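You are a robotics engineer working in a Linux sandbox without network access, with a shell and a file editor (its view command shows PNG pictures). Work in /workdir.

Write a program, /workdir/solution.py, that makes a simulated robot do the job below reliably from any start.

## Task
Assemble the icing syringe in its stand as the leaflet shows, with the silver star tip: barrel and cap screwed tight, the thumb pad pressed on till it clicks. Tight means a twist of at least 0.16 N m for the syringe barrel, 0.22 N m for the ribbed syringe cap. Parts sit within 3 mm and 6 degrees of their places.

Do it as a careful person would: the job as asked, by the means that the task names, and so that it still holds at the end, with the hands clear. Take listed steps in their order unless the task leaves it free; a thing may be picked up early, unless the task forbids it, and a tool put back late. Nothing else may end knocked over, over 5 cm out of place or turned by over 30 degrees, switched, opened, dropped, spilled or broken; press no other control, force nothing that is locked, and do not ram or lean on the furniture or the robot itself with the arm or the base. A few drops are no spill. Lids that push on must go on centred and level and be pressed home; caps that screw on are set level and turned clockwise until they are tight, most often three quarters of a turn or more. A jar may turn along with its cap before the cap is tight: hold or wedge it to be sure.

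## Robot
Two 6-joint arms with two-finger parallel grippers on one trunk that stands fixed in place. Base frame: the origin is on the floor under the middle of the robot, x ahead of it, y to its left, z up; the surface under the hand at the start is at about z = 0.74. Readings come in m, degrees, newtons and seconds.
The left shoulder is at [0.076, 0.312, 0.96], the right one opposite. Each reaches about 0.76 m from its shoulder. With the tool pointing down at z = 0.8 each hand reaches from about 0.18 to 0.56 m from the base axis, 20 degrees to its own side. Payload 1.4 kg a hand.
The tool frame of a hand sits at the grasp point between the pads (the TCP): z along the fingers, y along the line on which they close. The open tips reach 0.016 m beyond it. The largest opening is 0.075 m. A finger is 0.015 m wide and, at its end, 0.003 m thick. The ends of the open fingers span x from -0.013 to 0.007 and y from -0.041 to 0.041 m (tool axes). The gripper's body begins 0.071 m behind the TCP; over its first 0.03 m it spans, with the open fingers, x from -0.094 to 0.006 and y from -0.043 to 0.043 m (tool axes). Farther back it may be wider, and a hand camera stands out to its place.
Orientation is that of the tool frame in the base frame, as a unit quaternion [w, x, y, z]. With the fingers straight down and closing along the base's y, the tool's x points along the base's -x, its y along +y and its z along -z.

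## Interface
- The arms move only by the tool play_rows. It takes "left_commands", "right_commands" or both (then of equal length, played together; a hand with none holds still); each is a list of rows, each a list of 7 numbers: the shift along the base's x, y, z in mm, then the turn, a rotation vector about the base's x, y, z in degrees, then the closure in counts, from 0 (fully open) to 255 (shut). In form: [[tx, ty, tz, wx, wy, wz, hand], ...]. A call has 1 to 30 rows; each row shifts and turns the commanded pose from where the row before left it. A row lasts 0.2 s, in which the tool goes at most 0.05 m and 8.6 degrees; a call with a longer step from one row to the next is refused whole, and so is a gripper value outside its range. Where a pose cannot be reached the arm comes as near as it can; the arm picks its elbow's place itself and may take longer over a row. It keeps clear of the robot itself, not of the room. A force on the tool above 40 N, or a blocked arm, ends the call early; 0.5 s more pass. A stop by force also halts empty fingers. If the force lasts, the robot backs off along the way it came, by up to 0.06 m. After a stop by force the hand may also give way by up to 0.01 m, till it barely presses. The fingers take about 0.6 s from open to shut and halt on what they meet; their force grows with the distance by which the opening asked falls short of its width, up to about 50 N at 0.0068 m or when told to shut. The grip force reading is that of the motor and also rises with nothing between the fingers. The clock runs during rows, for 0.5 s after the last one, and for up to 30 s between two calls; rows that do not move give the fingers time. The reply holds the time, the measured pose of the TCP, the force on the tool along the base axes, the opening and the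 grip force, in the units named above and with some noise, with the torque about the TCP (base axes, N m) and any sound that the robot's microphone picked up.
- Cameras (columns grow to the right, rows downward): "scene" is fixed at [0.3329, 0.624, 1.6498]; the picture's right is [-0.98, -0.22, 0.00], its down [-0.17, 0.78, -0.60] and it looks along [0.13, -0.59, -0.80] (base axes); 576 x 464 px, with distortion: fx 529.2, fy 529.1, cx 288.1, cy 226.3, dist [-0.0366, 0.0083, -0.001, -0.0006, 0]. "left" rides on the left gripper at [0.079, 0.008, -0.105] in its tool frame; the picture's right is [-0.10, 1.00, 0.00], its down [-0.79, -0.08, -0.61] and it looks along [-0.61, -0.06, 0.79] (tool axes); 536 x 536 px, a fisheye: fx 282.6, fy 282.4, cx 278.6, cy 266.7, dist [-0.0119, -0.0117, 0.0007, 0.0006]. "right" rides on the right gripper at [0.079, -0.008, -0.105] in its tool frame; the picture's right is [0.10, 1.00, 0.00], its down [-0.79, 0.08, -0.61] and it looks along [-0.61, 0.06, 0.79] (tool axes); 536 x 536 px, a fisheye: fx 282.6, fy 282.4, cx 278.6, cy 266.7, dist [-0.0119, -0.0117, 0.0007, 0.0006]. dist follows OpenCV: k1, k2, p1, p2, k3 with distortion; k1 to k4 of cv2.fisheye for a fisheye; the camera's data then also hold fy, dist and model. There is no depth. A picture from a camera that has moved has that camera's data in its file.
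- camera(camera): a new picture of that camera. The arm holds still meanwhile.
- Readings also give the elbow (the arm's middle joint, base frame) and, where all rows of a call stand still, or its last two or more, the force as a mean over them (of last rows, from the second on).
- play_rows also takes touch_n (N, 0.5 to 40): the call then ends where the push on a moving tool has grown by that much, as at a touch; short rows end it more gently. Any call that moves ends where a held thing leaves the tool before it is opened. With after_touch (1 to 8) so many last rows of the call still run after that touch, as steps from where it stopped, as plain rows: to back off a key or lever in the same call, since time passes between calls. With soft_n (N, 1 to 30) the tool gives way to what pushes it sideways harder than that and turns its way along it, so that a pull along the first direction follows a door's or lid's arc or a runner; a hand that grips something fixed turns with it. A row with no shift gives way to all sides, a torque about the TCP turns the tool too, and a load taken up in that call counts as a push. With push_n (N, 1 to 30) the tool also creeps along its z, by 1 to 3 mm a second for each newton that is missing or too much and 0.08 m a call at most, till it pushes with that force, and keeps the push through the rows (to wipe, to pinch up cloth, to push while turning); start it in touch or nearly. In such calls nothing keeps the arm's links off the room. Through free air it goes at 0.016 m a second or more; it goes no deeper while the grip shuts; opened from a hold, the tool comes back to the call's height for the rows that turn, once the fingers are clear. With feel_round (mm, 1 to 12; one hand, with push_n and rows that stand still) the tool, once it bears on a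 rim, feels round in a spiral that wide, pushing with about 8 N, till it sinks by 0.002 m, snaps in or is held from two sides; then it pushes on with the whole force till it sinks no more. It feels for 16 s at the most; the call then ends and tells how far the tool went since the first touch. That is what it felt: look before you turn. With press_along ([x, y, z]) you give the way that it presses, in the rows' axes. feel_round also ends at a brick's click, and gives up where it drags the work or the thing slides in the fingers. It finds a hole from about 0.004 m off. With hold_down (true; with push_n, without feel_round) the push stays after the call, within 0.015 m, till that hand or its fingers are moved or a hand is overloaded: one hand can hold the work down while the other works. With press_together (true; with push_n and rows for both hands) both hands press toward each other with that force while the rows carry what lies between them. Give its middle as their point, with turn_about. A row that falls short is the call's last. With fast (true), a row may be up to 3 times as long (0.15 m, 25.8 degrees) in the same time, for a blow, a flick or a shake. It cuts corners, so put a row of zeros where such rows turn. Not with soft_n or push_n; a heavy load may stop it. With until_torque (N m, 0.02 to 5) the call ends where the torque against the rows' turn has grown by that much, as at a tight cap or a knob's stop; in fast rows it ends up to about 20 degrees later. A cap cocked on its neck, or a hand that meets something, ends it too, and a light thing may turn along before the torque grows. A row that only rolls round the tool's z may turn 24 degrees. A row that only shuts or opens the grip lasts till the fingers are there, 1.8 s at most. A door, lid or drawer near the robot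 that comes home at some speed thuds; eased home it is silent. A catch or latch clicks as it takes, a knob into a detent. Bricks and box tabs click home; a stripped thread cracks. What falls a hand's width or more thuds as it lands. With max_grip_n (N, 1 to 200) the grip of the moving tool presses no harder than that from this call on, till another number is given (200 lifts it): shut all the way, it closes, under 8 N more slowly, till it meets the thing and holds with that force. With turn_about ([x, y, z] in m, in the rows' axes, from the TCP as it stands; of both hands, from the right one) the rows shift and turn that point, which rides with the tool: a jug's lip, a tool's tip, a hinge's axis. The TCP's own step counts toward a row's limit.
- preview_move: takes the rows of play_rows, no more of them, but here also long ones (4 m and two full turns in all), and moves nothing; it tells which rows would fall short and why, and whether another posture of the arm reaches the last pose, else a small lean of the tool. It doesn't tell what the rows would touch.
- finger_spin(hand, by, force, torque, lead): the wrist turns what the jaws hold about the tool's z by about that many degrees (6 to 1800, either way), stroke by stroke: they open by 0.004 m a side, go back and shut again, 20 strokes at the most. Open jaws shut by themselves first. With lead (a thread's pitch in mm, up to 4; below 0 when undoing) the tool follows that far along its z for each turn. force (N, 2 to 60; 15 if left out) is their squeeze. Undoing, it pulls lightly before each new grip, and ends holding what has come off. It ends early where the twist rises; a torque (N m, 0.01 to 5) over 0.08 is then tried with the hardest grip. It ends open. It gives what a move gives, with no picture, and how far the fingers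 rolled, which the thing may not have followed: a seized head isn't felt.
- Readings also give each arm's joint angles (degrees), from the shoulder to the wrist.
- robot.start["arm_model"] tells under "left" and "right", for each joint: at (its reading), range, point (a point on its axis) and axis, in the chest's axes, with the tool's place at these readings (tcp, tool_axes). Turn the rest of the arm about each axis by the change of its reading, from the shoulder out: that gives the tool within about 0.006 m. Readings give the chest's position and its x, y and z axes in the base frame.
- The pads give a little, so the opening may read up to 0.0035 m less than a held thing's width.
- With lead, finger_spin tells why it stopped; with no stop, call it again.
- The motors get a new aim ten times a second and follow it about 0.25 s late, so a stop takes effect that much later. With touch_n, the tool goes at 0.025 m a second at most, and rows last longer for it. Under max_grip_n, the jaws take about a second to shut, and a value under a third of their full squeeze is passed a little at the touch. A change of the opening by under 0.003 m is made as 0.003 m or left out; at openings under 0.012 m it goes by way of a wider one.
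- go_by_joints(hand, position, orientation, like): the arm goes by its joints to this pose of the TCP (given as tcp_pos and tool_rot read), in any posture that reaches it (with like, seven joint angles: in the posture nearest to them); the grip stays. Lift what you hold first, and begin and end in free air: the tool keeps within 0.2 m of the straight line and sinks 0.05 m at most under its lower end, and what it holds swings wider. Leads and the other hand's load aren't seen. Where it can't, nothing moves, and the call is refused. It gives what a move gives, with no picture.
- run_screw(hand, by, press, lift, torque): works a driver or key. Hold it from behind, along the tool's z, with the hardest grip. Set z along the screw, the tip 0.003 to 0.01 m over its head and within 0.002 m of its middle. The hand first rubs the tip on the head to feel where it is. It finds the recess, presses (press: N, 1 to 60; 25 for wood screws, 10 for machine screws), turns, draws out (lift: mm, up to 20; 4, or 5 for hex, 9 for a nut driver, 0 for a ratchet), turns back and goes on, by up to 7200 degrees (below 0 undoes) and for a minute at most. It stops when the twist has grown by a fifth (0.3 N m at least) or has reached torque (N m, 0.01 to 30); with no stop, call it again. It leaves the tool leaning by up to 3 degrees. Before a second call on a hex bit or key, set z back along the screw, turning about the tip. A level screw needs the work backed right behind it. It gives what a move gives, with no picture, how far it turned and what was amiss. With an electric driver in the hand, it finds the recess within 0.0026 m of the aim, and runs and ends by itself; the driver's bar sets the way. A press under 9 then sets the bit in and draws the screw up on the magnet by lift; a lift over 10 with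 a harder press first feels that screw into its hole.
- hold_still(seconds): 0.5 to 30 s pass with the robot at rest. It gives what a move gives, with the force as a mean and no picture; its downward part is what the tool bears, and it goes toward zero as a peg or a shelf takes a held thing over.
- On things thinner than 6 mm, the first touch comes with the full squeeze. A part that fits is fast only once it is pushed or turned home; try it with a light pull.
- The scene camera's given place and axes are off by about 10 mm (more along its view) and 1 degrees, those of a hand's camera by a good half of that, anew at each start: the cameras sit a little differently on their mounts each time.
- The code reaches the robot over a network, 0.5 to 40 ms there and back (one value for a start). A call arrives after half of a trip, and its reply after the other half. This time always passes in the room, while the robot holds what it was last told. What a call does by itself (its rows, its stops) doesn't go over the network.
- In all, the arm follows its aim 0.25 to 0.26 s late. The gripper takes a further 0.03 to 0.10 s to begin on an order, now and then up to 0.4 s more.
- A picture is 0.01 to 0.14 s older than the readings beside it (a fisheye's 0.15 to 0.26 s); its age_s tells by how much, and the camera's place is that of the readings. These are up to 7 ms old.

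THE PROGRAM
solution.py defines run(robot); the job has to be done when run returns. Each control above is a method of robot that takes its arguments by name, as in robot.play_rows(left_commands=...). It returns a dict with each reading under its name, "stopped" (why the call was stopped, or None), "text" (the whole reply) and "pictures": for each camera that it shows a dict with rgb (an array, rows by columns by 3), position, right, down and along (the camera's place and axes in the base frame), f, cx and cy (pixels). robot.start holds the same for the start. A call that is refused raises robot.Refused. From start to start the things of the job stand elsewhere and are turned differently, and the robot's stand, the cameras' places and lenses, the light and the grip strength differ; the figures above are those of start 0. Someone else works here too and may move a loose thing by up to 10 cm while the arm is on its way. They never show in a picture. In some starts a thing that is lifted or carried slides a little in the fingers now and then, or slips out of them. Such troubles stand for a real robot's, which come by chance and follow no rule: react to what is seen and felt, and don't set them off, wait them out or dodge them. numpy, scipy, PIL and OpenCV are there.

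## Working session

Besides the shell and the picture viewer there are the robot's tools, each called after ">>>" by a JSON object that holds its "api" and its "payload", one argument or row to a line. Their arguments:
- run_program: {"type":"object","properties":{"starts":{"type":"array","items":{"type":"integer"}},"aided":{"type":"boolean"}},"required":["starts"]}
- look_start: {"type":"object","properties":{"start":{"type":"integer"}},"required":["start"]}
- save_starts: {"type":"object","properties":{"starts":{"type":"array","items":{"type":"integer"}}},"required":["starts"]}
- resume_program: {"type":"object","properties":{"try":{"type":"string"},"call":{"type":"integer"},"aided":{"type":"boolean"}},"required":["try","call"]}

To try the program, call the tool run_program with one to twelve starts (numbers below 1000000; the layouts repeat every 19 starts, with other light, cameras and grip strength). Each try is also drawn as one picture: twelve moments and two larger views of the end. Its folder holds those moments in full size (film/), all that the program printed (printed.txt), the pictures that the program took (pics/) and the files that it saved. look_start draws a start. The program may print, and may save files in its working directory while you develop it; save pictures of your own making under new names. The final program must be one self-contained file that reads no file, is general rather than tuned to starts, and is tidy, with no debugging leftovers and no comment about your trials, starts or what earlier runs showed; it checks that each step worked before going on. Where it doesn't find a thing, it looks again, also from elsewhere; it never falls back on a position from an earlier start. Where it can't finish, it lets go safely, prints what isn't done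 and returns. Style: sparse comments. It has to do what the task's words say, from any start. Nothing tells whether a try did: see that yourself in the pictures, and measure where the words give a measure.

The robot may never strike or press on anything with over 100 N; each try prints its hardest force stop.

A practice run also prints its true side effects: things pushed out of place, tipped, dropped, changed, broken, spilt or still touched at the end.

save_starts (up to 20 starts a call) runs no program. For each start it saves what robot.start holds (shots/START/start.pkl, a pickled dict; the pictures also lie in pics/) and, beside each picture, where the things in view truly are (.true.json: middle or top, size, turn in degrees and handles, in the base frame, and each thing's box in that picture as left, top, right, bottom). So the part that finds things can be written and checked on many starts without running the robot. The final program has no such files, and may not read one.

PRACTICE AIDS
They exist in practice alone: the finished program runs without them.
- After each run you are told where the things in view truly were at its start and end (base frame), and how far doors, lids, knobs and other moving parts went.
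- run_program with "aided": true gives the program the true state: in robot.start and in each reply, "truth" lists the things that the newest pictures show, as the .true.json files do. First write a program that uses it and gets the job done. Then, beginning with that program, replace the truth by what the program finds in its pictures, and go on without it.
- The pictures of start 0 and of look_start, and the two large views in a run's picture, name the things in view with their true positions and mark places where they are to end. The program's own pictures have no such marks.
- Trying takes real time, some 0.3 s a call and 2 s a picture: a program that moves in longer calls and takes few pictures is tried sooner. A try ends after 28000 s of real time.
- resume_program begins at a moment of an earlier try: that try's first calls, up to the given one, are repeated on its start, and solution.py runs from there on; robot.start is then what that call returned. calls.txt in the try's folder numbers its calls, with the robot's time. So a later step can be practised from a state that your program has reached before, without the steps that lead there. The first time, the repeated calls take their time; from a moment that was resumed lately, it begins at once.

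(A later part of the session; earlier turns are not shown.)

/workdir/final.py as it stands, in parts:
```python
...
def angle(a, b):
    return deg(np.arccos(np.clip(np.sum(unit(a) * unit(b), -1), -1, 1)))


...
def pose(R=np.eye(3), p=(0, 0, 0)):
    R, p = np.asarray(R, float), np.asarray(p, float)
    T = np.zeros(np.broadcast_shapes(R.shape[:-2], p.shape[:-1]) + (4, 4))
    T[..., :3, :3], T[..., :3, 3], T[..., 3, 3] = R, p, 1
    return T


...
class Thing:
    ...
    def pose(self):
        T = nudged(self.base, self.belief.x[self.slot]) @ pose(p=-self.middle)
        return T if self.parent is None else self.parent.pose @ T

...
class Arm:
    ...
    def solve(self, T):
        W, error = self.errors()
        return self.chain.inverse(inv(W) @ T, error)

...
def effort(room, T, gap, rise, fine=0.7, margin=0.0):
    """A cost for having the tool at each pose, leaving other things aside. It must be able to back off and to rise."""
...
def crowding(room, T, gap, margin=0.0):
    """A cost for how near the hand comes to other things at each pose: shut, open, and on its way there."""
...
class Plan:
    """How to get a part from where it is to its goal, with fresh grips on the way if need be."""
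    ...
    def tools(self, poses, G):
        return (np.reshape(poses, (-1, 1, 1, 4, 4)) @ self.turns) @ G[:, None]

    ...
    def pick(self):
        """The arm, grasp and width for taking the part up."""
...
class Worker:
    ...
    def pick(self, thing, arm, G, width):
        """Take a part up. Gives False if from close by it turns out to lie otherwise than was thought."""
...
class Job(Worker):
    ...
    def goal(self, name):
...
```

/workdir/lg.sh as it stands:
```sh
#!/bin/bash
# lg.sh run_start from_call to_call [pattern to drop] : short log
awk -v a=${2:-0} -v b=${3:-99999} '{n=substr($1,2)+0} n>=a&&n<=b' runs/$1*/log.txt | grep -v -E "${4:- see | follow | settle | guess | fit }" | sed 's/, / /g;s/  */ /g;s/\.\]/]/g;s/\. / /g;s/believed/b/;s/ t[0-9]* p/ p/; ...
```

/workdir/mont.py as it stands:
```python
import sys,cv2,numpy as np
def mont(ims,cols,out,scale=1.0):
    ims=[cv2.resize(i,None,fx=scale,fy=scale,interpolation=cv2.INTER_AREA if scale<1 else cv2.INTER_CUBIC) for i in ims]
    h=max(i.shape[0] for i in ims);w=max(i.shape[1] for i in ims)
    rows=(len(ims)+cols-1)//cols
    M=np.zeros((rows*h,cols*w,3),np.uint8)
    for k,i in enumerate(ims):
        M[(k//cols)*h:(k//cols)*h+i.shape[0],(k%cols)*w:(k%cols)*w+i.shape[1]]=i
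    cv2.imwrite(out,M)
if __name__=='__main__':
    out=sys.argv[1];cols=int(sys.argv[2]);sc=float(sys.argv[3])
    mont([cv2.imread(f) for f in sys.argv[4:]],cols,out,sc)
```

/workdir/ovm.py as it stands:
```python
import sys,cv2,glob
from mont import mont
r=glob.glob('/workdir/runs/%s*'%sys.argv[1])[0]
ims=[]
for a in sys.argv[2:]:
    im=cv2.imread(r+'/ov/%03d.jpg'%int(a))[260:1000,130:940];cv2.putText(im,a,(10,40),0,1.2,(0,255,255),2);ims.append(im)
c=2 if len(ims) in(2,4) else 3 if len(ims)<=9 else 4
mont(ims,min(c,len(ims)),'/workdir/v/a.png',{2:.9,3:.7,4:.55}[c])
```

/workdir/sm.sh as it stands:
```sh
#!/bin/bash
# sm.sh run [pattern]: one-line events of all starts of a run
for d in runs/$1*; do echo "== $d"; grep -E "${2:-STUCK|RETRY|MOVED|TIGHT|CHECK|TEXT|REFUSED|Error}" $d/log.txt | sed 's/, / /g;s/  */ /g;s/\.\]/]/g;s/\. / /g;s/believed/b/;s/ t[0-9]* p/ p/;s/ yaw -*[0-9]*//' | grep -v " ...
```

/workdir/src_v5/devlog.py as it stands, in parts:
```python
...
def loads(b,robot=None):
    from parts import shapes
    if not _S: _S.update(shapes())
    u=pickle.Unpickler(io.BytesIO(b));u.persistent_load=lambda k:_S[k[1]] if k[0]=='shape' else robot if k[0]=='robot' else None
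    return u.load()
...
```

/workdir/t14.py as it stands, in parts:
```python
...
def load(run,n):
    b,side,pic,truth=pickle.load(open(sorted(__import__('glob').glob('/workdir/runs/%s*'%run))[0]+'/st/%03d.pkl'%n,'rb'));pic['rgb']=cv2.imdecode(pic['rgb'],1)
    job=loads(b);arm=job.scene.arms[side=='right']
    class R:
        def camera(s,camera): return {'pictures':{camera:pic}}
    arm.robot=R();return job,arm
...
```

>>> {"api": "run_program", "payload": {
  "starts": [36,32,37,31,26,22,34,33,21,19],
  "aided": true
}}

```text
start 36: the program ran to its end; ended at 997 s after 570 calls; force stops 0; side effects: none; picture: runs/048_start36/film.png
truly, at the start (base frame, m): syringe stand middle [0.559, 0.056, 0.78], turned -47.0 degrees; six-sided syringe nose middle [0.408, 0.12, 0.765], turned -11.0 degrees; collared star tip middle [0.392, 0.271, 0.766], turned -6.0 degrees; chilled buttercream roll middle [0.588, 0.312, 0.756], turned -90.0 degrees; syringe plunger middle [0.502, -0.193, 0.792], turned -31.0 degrees; winged finger grip middle [0.403, -0.227, 0.754], turned 103.0 degrees; syringe barrel middle [0.461, 0.378, 0.768], turned 129.0 degrees; ribbed syringe cap middle [0.539, -0.26, 0.758], turned 160.0 degrees; thumb pad middle [0.499, -0.42, 0.76], turned 73.0 degrees; collared plain tip middle [0.472, 0.187, 0.781], turned -90.0 degrees; syringe parts board middle [0.472, -0.05, 0.763], turned -90.0 degrees
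truly, at the end (base frame, m): syringe stand middle [0.281, -0.037, 0.772], turned -90.0 degrees; six-sided syringe nose middle [0.281, -0.037, 0.811], turned -151.0 degrees; collared star tip middle [0.281, -0.037, 0.808], turned -35.0 degrees; chilled buttercream roll middle [0.282, -0.037, 0.866], turned -63.0 degrees; syringe plunger middle [0.282, -0.036, 0.939], turned 12.0 degrees; winged finger grip middle [0.281, -0.036, 0.913], turned 104.0 degrees; syringe barrel middle [0.281, -0.037, 0.872], turned 21.0 degrees; ribbed syringe cap middle [0.281, -0.037, 0.926], turned -160.0 degrees; thumb pad middle [0.282, -0.036, 0.983], turned -151.0 degrees; collared plain tip middle [0.472, 0.187, 0.78], turned -90.0 degrees
ALL IN PLACE

start 32: the program ran to its end; ended at 966 s after 546 calls; force stops 0; side effects: none; picture: runs/048_start32/film.png
truly, at the start (base frame, m): syringe stand middle [0.502, 0.077, 0.782], turned 85.0 degrees; six-sided syringe nose middle [0.591, 0.27, 0.765], turned -168.0 degrees; collared star tip middle [0.619, 0.197, 0.749], turned -128.0 degrees; chilled buttercream roll middle [0.466, 0.479, 0.781], turned -60.0 degrees; syringe plunger middle [0.379, 0.275, 0.751], turned 79.0 degrees; winged finger grip middle [0.45, -0.058, 0.754], turned -86.0 degrees; syringe barrel middle [0.55, 0.456, 0.772], turned 139.0 degrees; ribbed syringe cap middle [0.534, -0.236, 0.758], turned -22.0 degrees; thumb pad middle [0.545, -0.314, 0.751], turned -28.0 degrees; collared plain tip middle [0.522, 0.337, 0.781], turned -90.0 degrees
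truly, at the end (base frame, m): syringe stand middle [0.28, -0.04, 0.772], turned 45.0 degrees; six-sided syringe nose middle [0.28, -0.04, 0.811], turned -76.0 degrees; collared star tip middle [0.28, -0.04, 0.808], turned -110.0 degrees; chilled buttercream roll middle [0.281, -0.04, 0.866], turned -145.0 degrees; syringe plunger middle [0.28, -0.04, 0.939], turned -157.0 degrees; winged finger grip middle [0.28, -0.04, 0.913], turned 179.0 degrees; syringe barrel middle [0.28, -0.04, 0.872], turned 168.0 degrees; ribbed syringe cap middle [0.28, -0.04, 0.926], turned 18.0 degrees; thumb pad middle [0.28, -0.04, 0.983], turned 78.0 degrees; collared plain tip middle [0.522, 0.337, 0.78], turned -90.0 degrees
ALL IN PLACE

start 37: the program ran to its end; ended at 911 s after 537 calls; force stops 0; side effects: none; picture: runs/048_start37/film.png
truly, at the start (base frame, m): syringe stand middle [0.522, -0.1, 0.782], turned -90.0 degrees; six-sided syringe nose middle [0.587, 0.155, 0.765], turned -6.0 degrees; collared star tip middle [0.44, 0.271, 0.766], turned 25.0 degrees; chilled buttercream roll middle [0.542, 0.275, 0.781], turned 146.0 degrees; syringe plunger middle [0.554, -0.208, 0.792], turned -110.0 degrees; winged finger grip middle [0.487, -0.259, 0.754], turned -81.0 degrees; syringe barrel middle [0.507, 0.199, 0.772], turned -169.0 degrees; ribbed syringe cap middle [0.486, -0.373, 0.758], turned -112.0 degrees; thumb pad middle [0.59, -0.478, 0.76], turned -127.0 degrees; syringe parts board middle [0.522, -0.1, 0.763], turned -90.0 degrees; collared plain tip middle [0.522, 0.137, 0.781], turned -90.0 degrees
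truly, at the end (base frame, m): syringe stand middle [0.262, -0.045, 0.772], turned -45.0 degrees; six-sided syringe nose middle [0.262, -0.045, 0.811], turned -46.0 degrees; collared star tip middle [0.262, -0.045, 0.808], turned -52.0 degrees; chilled buttercream roll middle [0.263, -0.046, 0.866], turned 102.0 degrees; syringe plunger middle [0.262, -0.045, 0.939], turned -80.0 degrees; winged finger grip middle [0.262, -0.045, 0.913], turned -58.0 degrees; syringe barrel middle [0.262, -0.045, 0.872], turned 130.0 degrees; ribbed syringe cap middle [0.262, -0.045, 0.926], turned -58.0 degrees; thumb pad middle [0.262, -0.045, 0.983], turned -7.0 degrees; collared plain tip middle [0.522, 0.137, 0.78], turned -90.0 degrees
ALL IN PLACE

start 31: the program did not end by itself; ended at 468 s after 245 calls; force stops 1, the hardest at 40 N; side effects: syringe star tip is still touched; picture: runs/048_start31/film.png
truly, at the start (base frame, m): syringe stand middle [0.504, -0.154, 0.782], turned 101.0 degrees; six-sided syringe nose middle [0.557, -0.043, 0.765], turned -77.0 degrees; collared star tip middle [0.619, 0.094, 0.749], turned 89.0 degrees; chilled buttercream roll middle [0.543, 0.235, 0.781], turned 118.0 degrees; syringe plunger middle [0.637, -0.417, 0.751], turned 97.0 degrees; winged finger grip middle [0.522, -0.303, 0.754], turned -30.0 degrees; syringe barrel middle [0.469, 0.21, 0.772], turned -97.0 degrees; ribbed syringe cap middle [0.522, -0.4, 0.758], turned -90.0 degrees; thumb pad middle [0.435, -0.405, 0.75], turned 54.0 degrees; collared plain tip middle [0.522, 0.137, 0.781], turned -90.0 degrees
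truly, at the end (base frame, m): syringe stand middle [0.275, -0.049, 0.772], turned 135.0 degrees; six-sided syringe nose middle [0.275, -0.049, 0.811], turned -104.0 degrees; collared star tip middle [0.619, 0.092, 0.783], turned 90.0 degrees; chilled buttercream roll middle [0.543, 0.235, 0.781], turned 118.0 degrees; syringe plunger middle [0.637, -0.417, 0.751], turned 97.0 degrees; winged finger grip middle [0.522, -0.303, 0.754], turned -30.0 degrees; syringe barrel middle [0.469, 0.21, 0.772], turned -97.0 degrees; ribbed syringe cap middle [0.522, -0.4, 0.758], turned -90.0 degrees; thumb pad middle [0.435, -0.405, 0.75], turned 54.0 degrees; collared plain tip middle [0.522, 0.137, 0.78], turned -90.0 degrees; syringe parts board middle [0.522, -0.1, 0.763], turned -90.0 degrees; syringe leaflet middle [0.772, -0.316, 0.873], turned -86.0 degrees

start 26: the program ran to its end; ended at 1029 s after 575 calls; force stops 0; side effects: none; picture: runs/048_start26/film.png
truly, at the start (base frame, m): syringe stand middle [0.558, 0.001, 0.78], turned -100.0 degrees; six-sided syringe nose middle [0.383, 0.22, 0.76], turned -3.0 degrees; collared star tip middle [0.395, 0.327, 0.766], turned 176.0 degrees; chilled buttercream roll middle [0.589, 0.387, 0.756], turned 90.0 degrees; syringe plunger middle [0.6, -0.282, 0.773], turned -157.0 degrees; winged finger grip middle [0.491, -0.194, 0.754], turned -31.0 degrees; syringe barrel middle [0.467, 0.417, 0.769], turned 130.0 degrees; ribbed syringe cap middle [0.472, -0.3, 0.758], turned -90.0 degrees; thumb pad middle [0.478, -0.411, 0.751], turned 11.0 degrees; collared plain tip middle [0.472, 0.237, 0.781], turned -90.0 degrees; syringe parts board middle [0.472, 0.0, 0.763], turned -90.0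 degrees
truly, at the end (base frame, m): syringe stand middle [0.277, -0.043, 0.772], turned -60.0 degrees; six-sided syringe nose middle [0.277, -0.043, 0.811], turned -121.0 degrees; collared star tip middle [0.277, -0.044, 0.808], turned 115.0 degrees; chilled buttercream roll middle [0.278, -0.044, 0.866], turned 138.0 degrees; syringe plunger middle [0.277, -0.043, 0.939], turned -78.0 degrees; winged finger grip middle [0.278, -0.043, 0.913], turned -16.0 degrees; syringe barrel middle [0.277, -0.043, 0.872], turned 111.0 degrees; ribbed syringe cap middle [0.277, -0.043, 0.926], turned -158.0 degrees; thumb pad middle [0.277, -0.043, 0.983], turned -139.0 degrees; collared plain tip middle [0.472, 0.237, 0.78], turned -90.0 degrees
ALL IN PLACE

start 22: the program ran to its end; ended at 967 s after 557 calls; force stops 0; side effects: none; picture: runs/048_start22/film.png
truly, at the start (base frame, m): syringe stand middle [0.546, 0.006, 0.782], turned 11.0 degrees; six-sided syringe nose middle [0.568, 0.138, 0.765], turned 51.0 degrees; collared star tip middle [0.439, 0.16, 0.766], turned 114.0 degrees; chilled buttercream roll middle [0.458, 0.353, 0.781], turned -37.0 degrees; syringe plunger middle [0.637, -0.107, 0.766], turned 111.0 degrees; winged finger grip middle [0.461, -0.224, 0.754], turned -59.0 degrees; syringe barrel middle [0.545, 0.291, 0.772], turned 47.0 degrees; ribbed syringe cap middle [0.516, -0.333, 0.758], turned 118.0 degrees; thumb pad middle [0.59, -0.323, 0.76], turned 154.0 degrees; collared plain tip middle [0.522, 0.237, 0.781], turned -90.0 degrees
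truly, at the end (base frame, m): syringe stand middle [0.268, -0.032, 0.772], turned -31.0 degrees; six-sided syringe nose middle [0.268, -0.032, 0.811], turned 29.0 degrees; collared star tip middle [0.268, -0.032, 0.808], turned 53.0 degrees; chilled buttercream roll middle [0.267, -0.033, 0.866], turned -113.0 degrees; syringe plunger middle [0.267, -0.033, 0.939], turned 174.0 degrees; winged finger grip middle [0.267, -0.032, 0.913], turned -30.0 degrees; syringe barrel middle [0.268, -0.032, 0.872], turned 112.0 degrees; ribbed syringe cap middle [0.268, -0.032, 0.926], turned 158.0 degrees; thumb pad middle [0.267, -0.033, 0.983], turned -102.0 degrees; collared plain tip middle [0.522, 0.237, 0.78], turned -90.0 degrees
ALL IN PLACE

start 34: the program ran to its end; ended at 869 s after 496 calls; force stops 0; side effects: none; picture: runs/048_start34/film.png
truly, at the start (base frame, m): syringe stand middle [0.522, 0.05, 0.782], turned -90.0 degrees; six-sided syringe nose middle [0.442, 0.283, 0.762], turned 87.0 degrees; collared star tip middle [0.406, 0.335, 0.749], turned 82.0 degrees; chilled buttercream roll middle [0.507, 0.498, 0.756], turned 179.0 degrees; syringe plunger middle [0.582, -0.053, 0.792], turned -46.0 degrees; winged finger grip middle [0.463, -0.224, 0.754], turned -30.0 degrees; syringe barrel middle [0.588, 0.361, 0.772], turned -133.0 degrees; ribbed syringe cap middle [0.581, -0.257, 0.758], turned -142.0 degrees; thumb pad middle [0.584, -0.361, 0.751], turned 75.0 degrees; collared plain tip middle [0.522, 0.287, 0.781], turned -90.0 degrees; syringe parts board middle [0.522, 0.05, 0.763], turned -90.0 degrees
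truly, at the end (base frame, m): syringe stand middle [0.279, -0.037, 0.772], turned -120.0 degrees; six-sided syringe nose middle [0.279, -0.037, 0.811], turned -2.0 degrees; collared star tip middle [0.279, -0.037, 0.808], turned 71.0 degrees; chilled buttercream roll middle [0.279, -0.038, 0.866], turned -117.0 degrees; syringe plunger middle [0.279, -0.038, 0.939], turned -31.0 degrees; winged finger grip middle [0.279, -0.037, 0.913], turned 178.0 degrees; syringe barrel middle [0.279, -0.037, 0.872], turned 127.0 degrees; ribbed syringe cap middle [0.279, -0.037, 0.926], turned -137.0 degrees; thumb pad middle [0.279, -0.038, 0.983], turned -137.0 degrees; collared plain tip middle [0.522, 0.287, 0.78], turned -90.0 degrees
ALL IN PLACE

start 33: the program ran to its end; ended at 900 s after 540 calls; force stops 0; side effects: none; picture: runs/048_start33/film.png
truly, at the start (base frame, m): syringe stand middle [0.533, 0.01, 0.782], turned -1.0 degrees; six-sided syringe nose middle [0.438, 0.228, 0.761], turned 60.0 degrees; collared star tip middle [0.482, 0.143, 0.776], turned -132.0 degrees; chilled buttercream roll middle [0.63, 0.347, 0.756], turned 91.0 degrees; syringe plunger middle [0.499, -0.12, 0.792], turned 22.0 degrees; winged finger grip middle [0.522, -0.203, 0.754], turned -30.0 degrees; syringe barrel middle [0.487, 0.379, 0.772], turned -46.0 degrees; ribbed syringe cap middle [0.514, -0.322, 0.758], turned 139.0 degrees; thumb pad middle [0.563, -0.396, 0.76], turned 170.0 degrees; collared plain tip middle [0.522, 0.237, 0.781], turned -90.0 degrees
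truly, at the end (base frame, m): syringe stand middle [0.291, -0.04, 0.772], turned -46.0 degrees; six-sided syringe nose middle [0.291, -0.04, 0.811], turned 73.0 degrees; collared star tip middle [0.291, -0.04, 0.808], turned 153.0 degrees; chilled buttercream roll middle [0.293, -0.041, 0.866], turned -121.0 degrees; syringe plunger middle [0.292, -0.04, 0.939], turned 51.0 degrees; winged finger grip middle [0.291, -0.04, 0.913], turned -17.0 degrees; syringe barrel middle [0.291, -0.04, 0.872], turned -174.0 degrees; ribbed syringe cap middle [0.291, -0.04, 0.926], turned 176.0 degrees; thumb pad middle [0.292, -0.04, 0.983], turned -72.0 degrees; collared plain tip middle [0.522, 0.237, 0.78], turned -90.0 degrees
ALL IN PLACE

start 21: the program ran to its end; ended at 1102 s after 625 calls; force stops 0; side effects: none; picture: runs/048_start21/film.png
truly, at the start (base frame, m): syringe stand middle [0.522, -0.05, 0.782], turned -90.0 degrees; six-sided syringe nose middle [0.557, 0.078, 0.765], turned 31.0 degrees; collared star tip middle [0.485, 0.127, 0.776], turned -13.0 degrees; chilled buttercream roll middle [0.519, 0.369, 0.771], turned -7.0 degrees; syringe plunger middle [0.382, -0.202, 0.751], turned 107.0 degrees; winged finger grip middle [0.547, -0.251, 0.754], turned -30.0 degrees; syringe barrel middle [0.457, 0.281, 0.772], turned -90.0 degrees; ribbed syringe cap middle [0.59, -0.465, 0.754], turned -15.0 degrees; thumb pad middle [0.436, -0.313, 0.75], turned 123.0 degrees; collared plain tip middle [0.522, 0.187, 0.781], turned -90.0 degrees
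truly, at the end (base frame, m): syringe stand middle [0.261, -0.045, 0.772], turned -51.0 degrees; six-sided syringe nose middle [0.261, -0.045, 0.811], turned 8.0 degrees; collared star tip middle [0.261, -0.045, 0.808], turned -77.0 degrees; chilled buttercream roll middle [0.262, -0.045, 0.866], turned -69.0 degrees; syringe plunger middle [0.261, -0.045, 0.939], turned -37.0 degrees; winged finger grip middle [0.261, -0.045, 0.913], turned -3.0 degrees; syringe barrel middle [0.261, -0.045, 0.872], turned 54.0 degrees; ribbed syringe cap middle [0.261, -0.045, 0.926], turned 168.0 degrees; thumb pad middle [0.261, -0.045, 0.983], turned -136.0 degrees; collared plain tip middle [0.522, 0.187, 0.78], turned -90.0 degrees
ALL IN PLACE

start 19: the program ran to its end; ended at 1005 s after 568 calls; force stops 0; side effects: none; picture: runs/048_start19/film.png
truly, at the start (base frame, m): syringe stand middle [0.522, 0.05, 0.782], turned -90.0 degrees; six-sided syringe nose middle [0.465, 0.177, 0.765], turned 93.0 degrees; collared star tip middle [0.477, 0.259, 0.776], turned -77.0 degrees; chilled buttercream roll middle [0.458, 0.329, 0.781], turned 102.0 degrees; syringe plunger middle [0.573, -0.052, 0.792], turned 80.0 degrees; winged finger grip middle [0.579, -0.148, 0.754], turned -88.0 degrees; syringe barrel middle [0.555, 0.341, 0.772], turned 132.0 degrees; ribbed syringe cap middle [0.494, -0.171, 0.758], turned -167.0 degrees; thumb pad middle [0.632, -0.308, 0.75], turned 34.0 degrees; collared plain tip middle [0.522, 0.287, 0.781], turned -90.0 degrees; syringe parts board middle [0.522, 0.05, 0.763], turned -90.0 degrees
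truly, at the end (base frame, m): syringe stand middle [0.277, -0.033, 0.772], turned -120.0 degrees; six-sided syringe nose middle [0.277, -0.033, 0.811], turned -121.0 degrees; collared star tip middle [0.277, -0.033, 0.808], turned -145.0 degrees; chilled buttercream roll middle [0.277, -0.033, 0.866], turned 39.0 degrees; syringe plunger middle [0.277, -0.033, 0.939], turned 93.0 degrees; winged finger grip middle [0.277, -0.033, 0.913], turned -45.0 degrees; syringe barrel middle [0.277, -0.033, 0.872], turned 112.0 degrees; ribbed syringe cap middle [0.277, -0.033, 0.926], turned -145.0 degrees; thumb pad middle [0.277, -0.033, 0.983], turned 162.0 degrees; collared plain tip middle [0.522, 0.287, 0.781], turned -90.0 degrees
ALL IN PLACE
```

```bash
cd /workdir; N=8 ./sm.sh 048 "STUCK|RETRY|MOVED|TEXT.*(left|fell|thud|stop|block|force)|wriggled" 120; tail -8 runs/048_start31/printed.txt
```

```text
== runs/048_start19
c457 p96 STUCK the pad is not where it was
c568 t1005 p123  ALL IN PLACE
== runs/048_start21
c90 p26 wriggled [-0.3 -0.2 0.2 | 0.4 -0.8 -4.5] nose true [ 0 0 72] tilt 1 b [-0.5 -0.3 71.0]
c142 p40 TEXT play_rows stopped in row 5 (left hand): the held thing left the tool; the commanded pose is now the measur
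c143 p40 STUCK the left arm was stopped on its way
c172 p49 STUCK the barrel is not where it was
c625 t1102 p136  ALL IN PLACE
== runs/048_start22
c557 t967 p119  ALL IN PLACE
== runs/048_start26
c352 p72 STUCK there is no way to take the grip
c575 t1029 p115  ALL IN PLACE
== runs/048_start31
c95 p29 TEXT go_by_joints stopped (left hand): the force on the tool passed its limit at 40 N (the readings are from aft
c108 p29 STUCK the fingers did not get hold of the tip
c136 p38 STUCK there is no way to take the tip
c166 p48 STUCK there is no way to take the tip
c196 p58 STUCK there is no way to take the tip
c244 t466 p70    gap 0.0224 0.024 21.1
== runs/048_start32
c524 p110 wriggled [-0.6 -0.6 0.2 | -0.5 0.7 -0.6] pad true [ -1 -1 246] tilt 1 b [-0.8 -0.8 245.1]
c546 t966 p113  ALL IN PLACE
== runs/048_start33
c539 t900 p105  ALL IN PLACE
== runs/048_start34
c496 t869 p104  ALL IN PLACE
== runs/048_start36
c25 p12 STUCK the stand is not where it was
c168 p43 wriggled [-0.5 1.7 -5.8 | 0.6 0.3 -0.4] tip true [ 0 2 84] tilt 2 b [-0.3 1.4 83.7]
c570 t997 p116  ALL IN PLACE
== runs/048_start37
c353 p78 wriggled [0.1 -0.7 0.8 | 0.1 0.3 -0.4] grip true [ 0 -1 187] tilt 1 b [-0.4 -0.5 187.6]
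c537 t911 p106  ALL IN PLACE
```

```bash
cd /workdir && ls runs/048_start31; cat runs/048_start31/printed.txt | head; tail -4 runs/048_start31/calls.txt | cut -c1-200; N=40 W=190 ./lg.sh 048_start31 84 250 " see |settle |fit|guess|rivals|\[\[|found (lea|sta|gri|pad|rol|cap|bar|plu)|turned|follow l (1|2|3)[0-9]|follow r|follow l [7-9]"; free -m; nproc
```

```text
calls.txt
ck_nose.pkl
ck_tip.pkl
film
film.png
follow.pkl
log.txt
ov
pics
printed.txt
solution.py
st
242 464.1 s go_by_joints
243 464.9 s go_by_joints
244 466.4 s play_rows
245 468.5 s play_rows
c85 p25 follow l 6 miss [-0.04 -0.12 -0.05 0.03 0.03 -0.26] way [1 -1 1 1 -1 -1] F [-0.2 -0.4 -0.9] bend 128
c86 p26 watch stand 0.7849 532.1
c86 p26 CHECK nose 0.6522 181.6 0 [0.0 0.4 -0.3 | 0.5 0.3 0.0] nose true [ 0 0 71] tilt 0 b [0.0 0.3 70.1]
c86 p26 DONE nose nose true [ 0 0 71] tilt 0 b [0.0 0.3 70.1]
c86 p26 === checkpoint tip
c86 p26 pick tip left 6.762 beta 108 [-0.0119 0.0032 0.048 ]
c90 p27 watch tip 0.83 151.6
c91 p27 follow l 5 miss [0.1 0.72 -2.12 1.42 -0.11 -0.09] way [-1 1 -1 1 0 -1] F [2.1 -1.7 -1.0] bend 23
c92 p28 watch tip 0.9495 159.7
c93 p28 follow l 5 miss [0.08 -0.03 -1.41 0.66 -0.13 -0.09] way [-1 1 -1 1 1 1] F [-7.7 1.6 0.5] bend 16
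c94 p29 watch tip 0.8596 167
c95 p29 TEXT go_by_joints stopped (left hand): the force on the tool passed its limit at 40 N (the readings are from after the stop); the commanded pose is now the measured one stopped (left
c106 p29 settled [-0.1 0.8 -3.9 | 0.0 0.4 0.7]
c107 p29 gap 0 0.024 30
c108 p29 STUCK the fingers did not get hold of the tip
c116 p29 follow l 6 miss [-0.01 -0.62 0.53 -0.63 -0.04 0.0] way [1 -1 1 -1 -1 -1] F [-4.0 1.1 -0.3] bend 35
c136 p38 found tip 0.897 [0.5935 0.102 0.7453] err [0 4 -1] tilt 84 true 82
c136 p38 STUCK there is no way to take the tip
c144 p38 follow l 6 miss [0.03 0.03 0.22 -0.43 -0.08 0.09] way [0 1 -1 1 0 0] F [0.0 -0.2 -0.7] bend 80
c145 p38 follow l 5 miss [-0.03 -0.17 0.21 -0.17 -0.08 -0.2] way [-1 -1 1 -1 1 1] F [0.3 -0.5 0.3] bend 91
c166 p48 found tip 0.8703 [0.5939 0.1033 0.7452] err [0 5 -1] tilt 83 true 82
c166 p48 STUCK there is no way to take the tip
c174 p48 follow l 6 miss [0.02 -0.3 0.26 -0.2 -0.12 0.05] way [0 1 -1 1 0 0] F [-0.1 -0.7 -1.3] bend 81
c175 p48 follow l 5 miss [0.01 -0.14 0.39 -0.18 -0.02 0.02] way [-1 1 1 -1 1 1] F [-1.1 -0.5 -1.0] bend 91
c196 p58 found tip 0.8974 [0.5942 0.1039 0.7455] err [1 5 -1] tilt 84 true 82
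c196 p58 STUCK there is no way to take the tip
c204 p58 follow l 6 miss [-0.0 0.0 -0.32 0.17 0.0 0.0] way [0 1 -1 1 0 0] F [0.5 -1.5 -0.8] bend 80
c205 p58 follow l 5 miss [0.17 -0.39 0.17 0.02 -0.18 -0.11] way [1 -1 1 -1 1 1] F [-1.0 -0.6 -1.0] bend 91
c224 p67 found tip 0.8891 [0.595 0.1043 0.7511] err [1 4 1] tilt 92 true 82
c224 p67 pick tip left 8.053 beta 120 [-0.0113 0 0.0396]
c227 p68 watch tip 0.8358 156.1
c228 p68 follow l 5 miss [0.03 1.2 -0.97 -0.63 -0.28 0.08] way [1 1 -1 -1 1 1] F [4.5 -2.5 -1.3] bend 28
c229 p69 watch tip 0.8219 169.9
c230 p69 follow l 4 miss [-0.1 -0.22 0.4 -0.83 0.07 0.06] way [0 1 -1 0 1 0] F [-4.6 1.6 0.1] bend 27
c231 p70 watch tip 0.804 121
c243 p70 settled [2.0 -0.6 0.3 | 1.8 5.5 0.6]
c244 p70 gap 0.0224 0.024 21.1
               total        used        free      shared  buff/cache   available
Mem:            3984         374        2969          13         880        3610
Swap:              0           0           0
2
```

```bash
cd /workdir && N=22 W=150 ./lg.sh 048_start31 88 107 " see |fit|guess|TEXT"; N=12 W=150 ./lg.sh 048_start31 231 243 " see |fit|guess|TEXT"; grep -E "^(9[3-9]) " runs/048_start31/calls.txt | cut -c1-100; dmesg 2>/dev/null | tail -3; python ovm.py 048_start31 27 29 68 70
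```

```text
c89 p26 follow l 36 miss [0.02 0.1 -0.81 0.54 0.2 0.12] way [1 1 -1 1 1 1] F [0.4 0.0 0.0] bend 36
c90 p27 watch tip 0.83 151.6
c91 p27 follow l 5 miss [0.1 0.72 -2.12 1.42 -0.11 -0.09] way [-1 1 -1 1 0 -1] F [2.1 -1.7 -1.0] bend 23
c92 p28 watch tip 0.9495 159.7
c93 p28 follow l 5 miss [0.08 -0.03 -1.41 0.66 -0.13 -0.09] way [-1 1 -1 1 1 1] F [-7.7 1.6 0.5] bend 16
c94 p29 watch tip 0.8596 167
c94 p29 settle [-0.9 -0.4 -1.6 | 0.2 -0.3 0.9]
c96 p29 settle [1.0 -0.8 -1.3 | 0.3 -1.2 0.1]
c98 p29 settle [-5.0 1.0 -8.3 | 0.8 0.4 0.1]
c100 p29 settle [3.9 -1.4 8.0 | -0.6 -1.5 -0.1]
c102 p29 settle [-6.7 0.5 -18.0 | 0.0 1.1 -0.1]
c104 p29 settle [-2.3 0.1 -6.5 | -0.1 0.4 -0.1]
c106 p29 settle [0.1 -0.8 3.9 | -0.0 -0.4 -0.7]
c106 p29 settled [-0.1 0.8 -3.9 | 0.0 0.4 0.7]
c107 p29 gap 0 0.024 30
c231 p70 watch tip 0.804 121
c231 p70 settle [1.6 -1.1 3.6 | -2.1 -6.9 1.2]
c233 p70 settle [-4.5 1.1 -4.9 | -1.6 -5.5 -0.1]
c235 p70 settle [0.3 -2.1 3.5 | -1.8 -6.5 -0.5]
c237 p70 settle [-1.4 -0.3 2.7 | -2.1 -5.9 -0.6]
c239 p70 settle [-2.7 0.8 -4.2 | -2.0 -5.7 -0.5]
c241 p70 settle [-0.3 -1.0 3.1 | -2.0 -5.9 -0.6]
c243 p70 settle [-2.0 0.6 -0.3 | -1.8 -5.5 -0.6]
c243 p70 settled [2.0 -0.6 0.3 | 1.8 5.5 0.6]
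93 169.0 s play_rows
94 169.1 s camera
95 171.6 s go_by_joints
96 172.4 s go_by_joints
97 173.1 s go_by_joints
98 173.9 s go_by_joints
99 174.7 s go_by_joints
```

View /workdir/v/a.png

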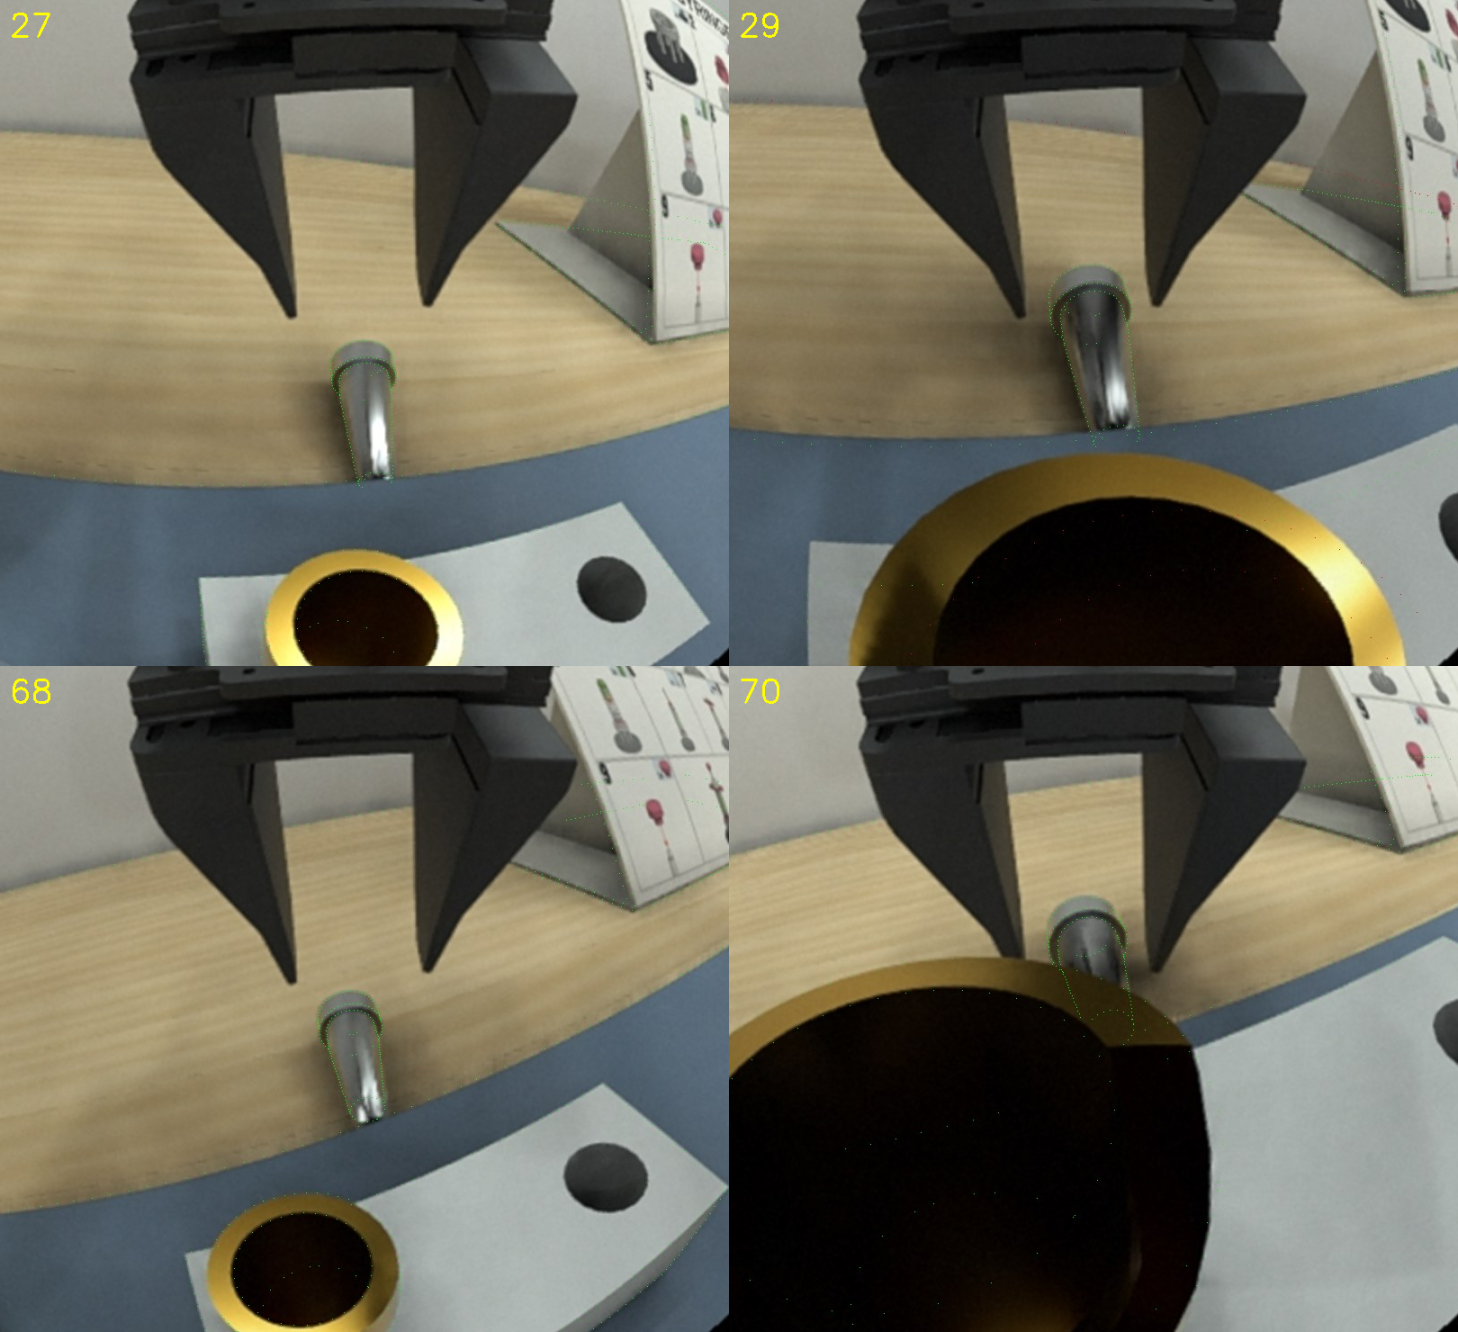

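```bash
cd /workdir && N=14 W=150 ./lg.sh 048_start26 345 385 " see |settle|fit|guess|rivals|\[\[|found (lea|sta|pad|rol|cap|bar|plu)|turned|follow"; cat > t31.py <<'EOF'
from t14 import *
import resource
run,name=sys.argv[1:3]
job=loads(pickle.load(open('runs/%s/ck_%s.pkl'%(run,name),'rb'))[0]) if len(sys.argv)<4 else load(run,int(sys.argv[3]))[0]
S=job.scene;t=S[name];print(t.centre,angle(t.pose[:3,2],Z),resource.getrusage(0).ru_maxrss//1000,'MB');t0=time.time()
p=Plan(S,t,job.goal(name));print('direct',p.direct,len(p.G),{a.side:(v<NEVER).sum() for a,v in p.value.items()},resource.getrusage(0).ru_maxrss//1000,'MB',time.time()-t0)
try: r=p.pick();print(p.cost,r[0].side,angle(r[1][:3,2],-Z),'bend',deg(r[0].solve(t.pose@r[1])[0][2])+76)
except Stuck as e: print(e)
print(resource.getrusage(0).ru_maxrss//1000,'MB',time.time()-t0)
T=p.tools(t.pose,p.G)[0]
for arm,room in p.rooms.items():
    e=effort(room,T,p.width[:,None]+PLAY,.03);ok=e<NEVER
    if ok.any(): c=crowding(room,T[ok][:600],np.broadcast_to(p.width[:,None]+PLAY,e.shape)[ok][:600]);print(arm.side,ok.sum(),(c<NEVER).sum())
EOF
python t31.py 048_start26 grip; python t31.py 048_start31 tip 39
```

```text
c345 p70 lowered 0.1615 [0.8 -1.3 0.7 | -0.1 0.1 -0.4] 3.3 plunger true [ 1 0 204] tilt 0 b [0.9 -1.1 204.1]
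c346 p70 lowered 0.161 [0.2 1.0 1.1 | 0.2 0.3 -0.1] 1.3 plunger true [ 2 0 204] tilt 0 b [0.4 0.9 204.1]
c348 p71 watch plunger 0.3671 210
c352 p72 CHECK plunger 0.451 213.3 0 [-0.2 -0.2 -0.0 | -0.3 -0.1 0.0] plunger true [ 0 0 199] tilt 0 b [-0.3 0.1 199.0]
c352 p72 DONE plunger plunger true [ 0 0 199] tilt 0 b [-0.3 0.1 199.0]
c352 p72 === checkpoint grip
c352 p72 STUCK there is no way to take the grip
c380 p81 found grip 1.413 [ 0.4861 -0.1975 0.7493] err [-5 -3 0] tilt 1 true 0
c380 p81 pick grip right 1.688 beta 0 [0 0 0.018]
c383 p82 watch grip 0.6135 221.2
c385 p83 watch grip 0.7602 235
[ 0.48645006 -0.19730495  0.75367321] 0.8370306865636449 120 MB
direct 1.1409505794840435 1042 {'left': np.int64(452), 'right': np.int64(451)} 332 MB 13.684739589691162
there is no way to take the grip
332 MB 14.17391037940979
[0.61910467 0.09576313 0.74819129] 83.8400113642285 123 MB
direct 1.0157201773310713 280 {'left': np.int64(90), 'right': np.int64(111)} 141 MB 2.0654191970825195
there is no way to take the tip
401 MB 3.5305135250091553
left 7 0
```

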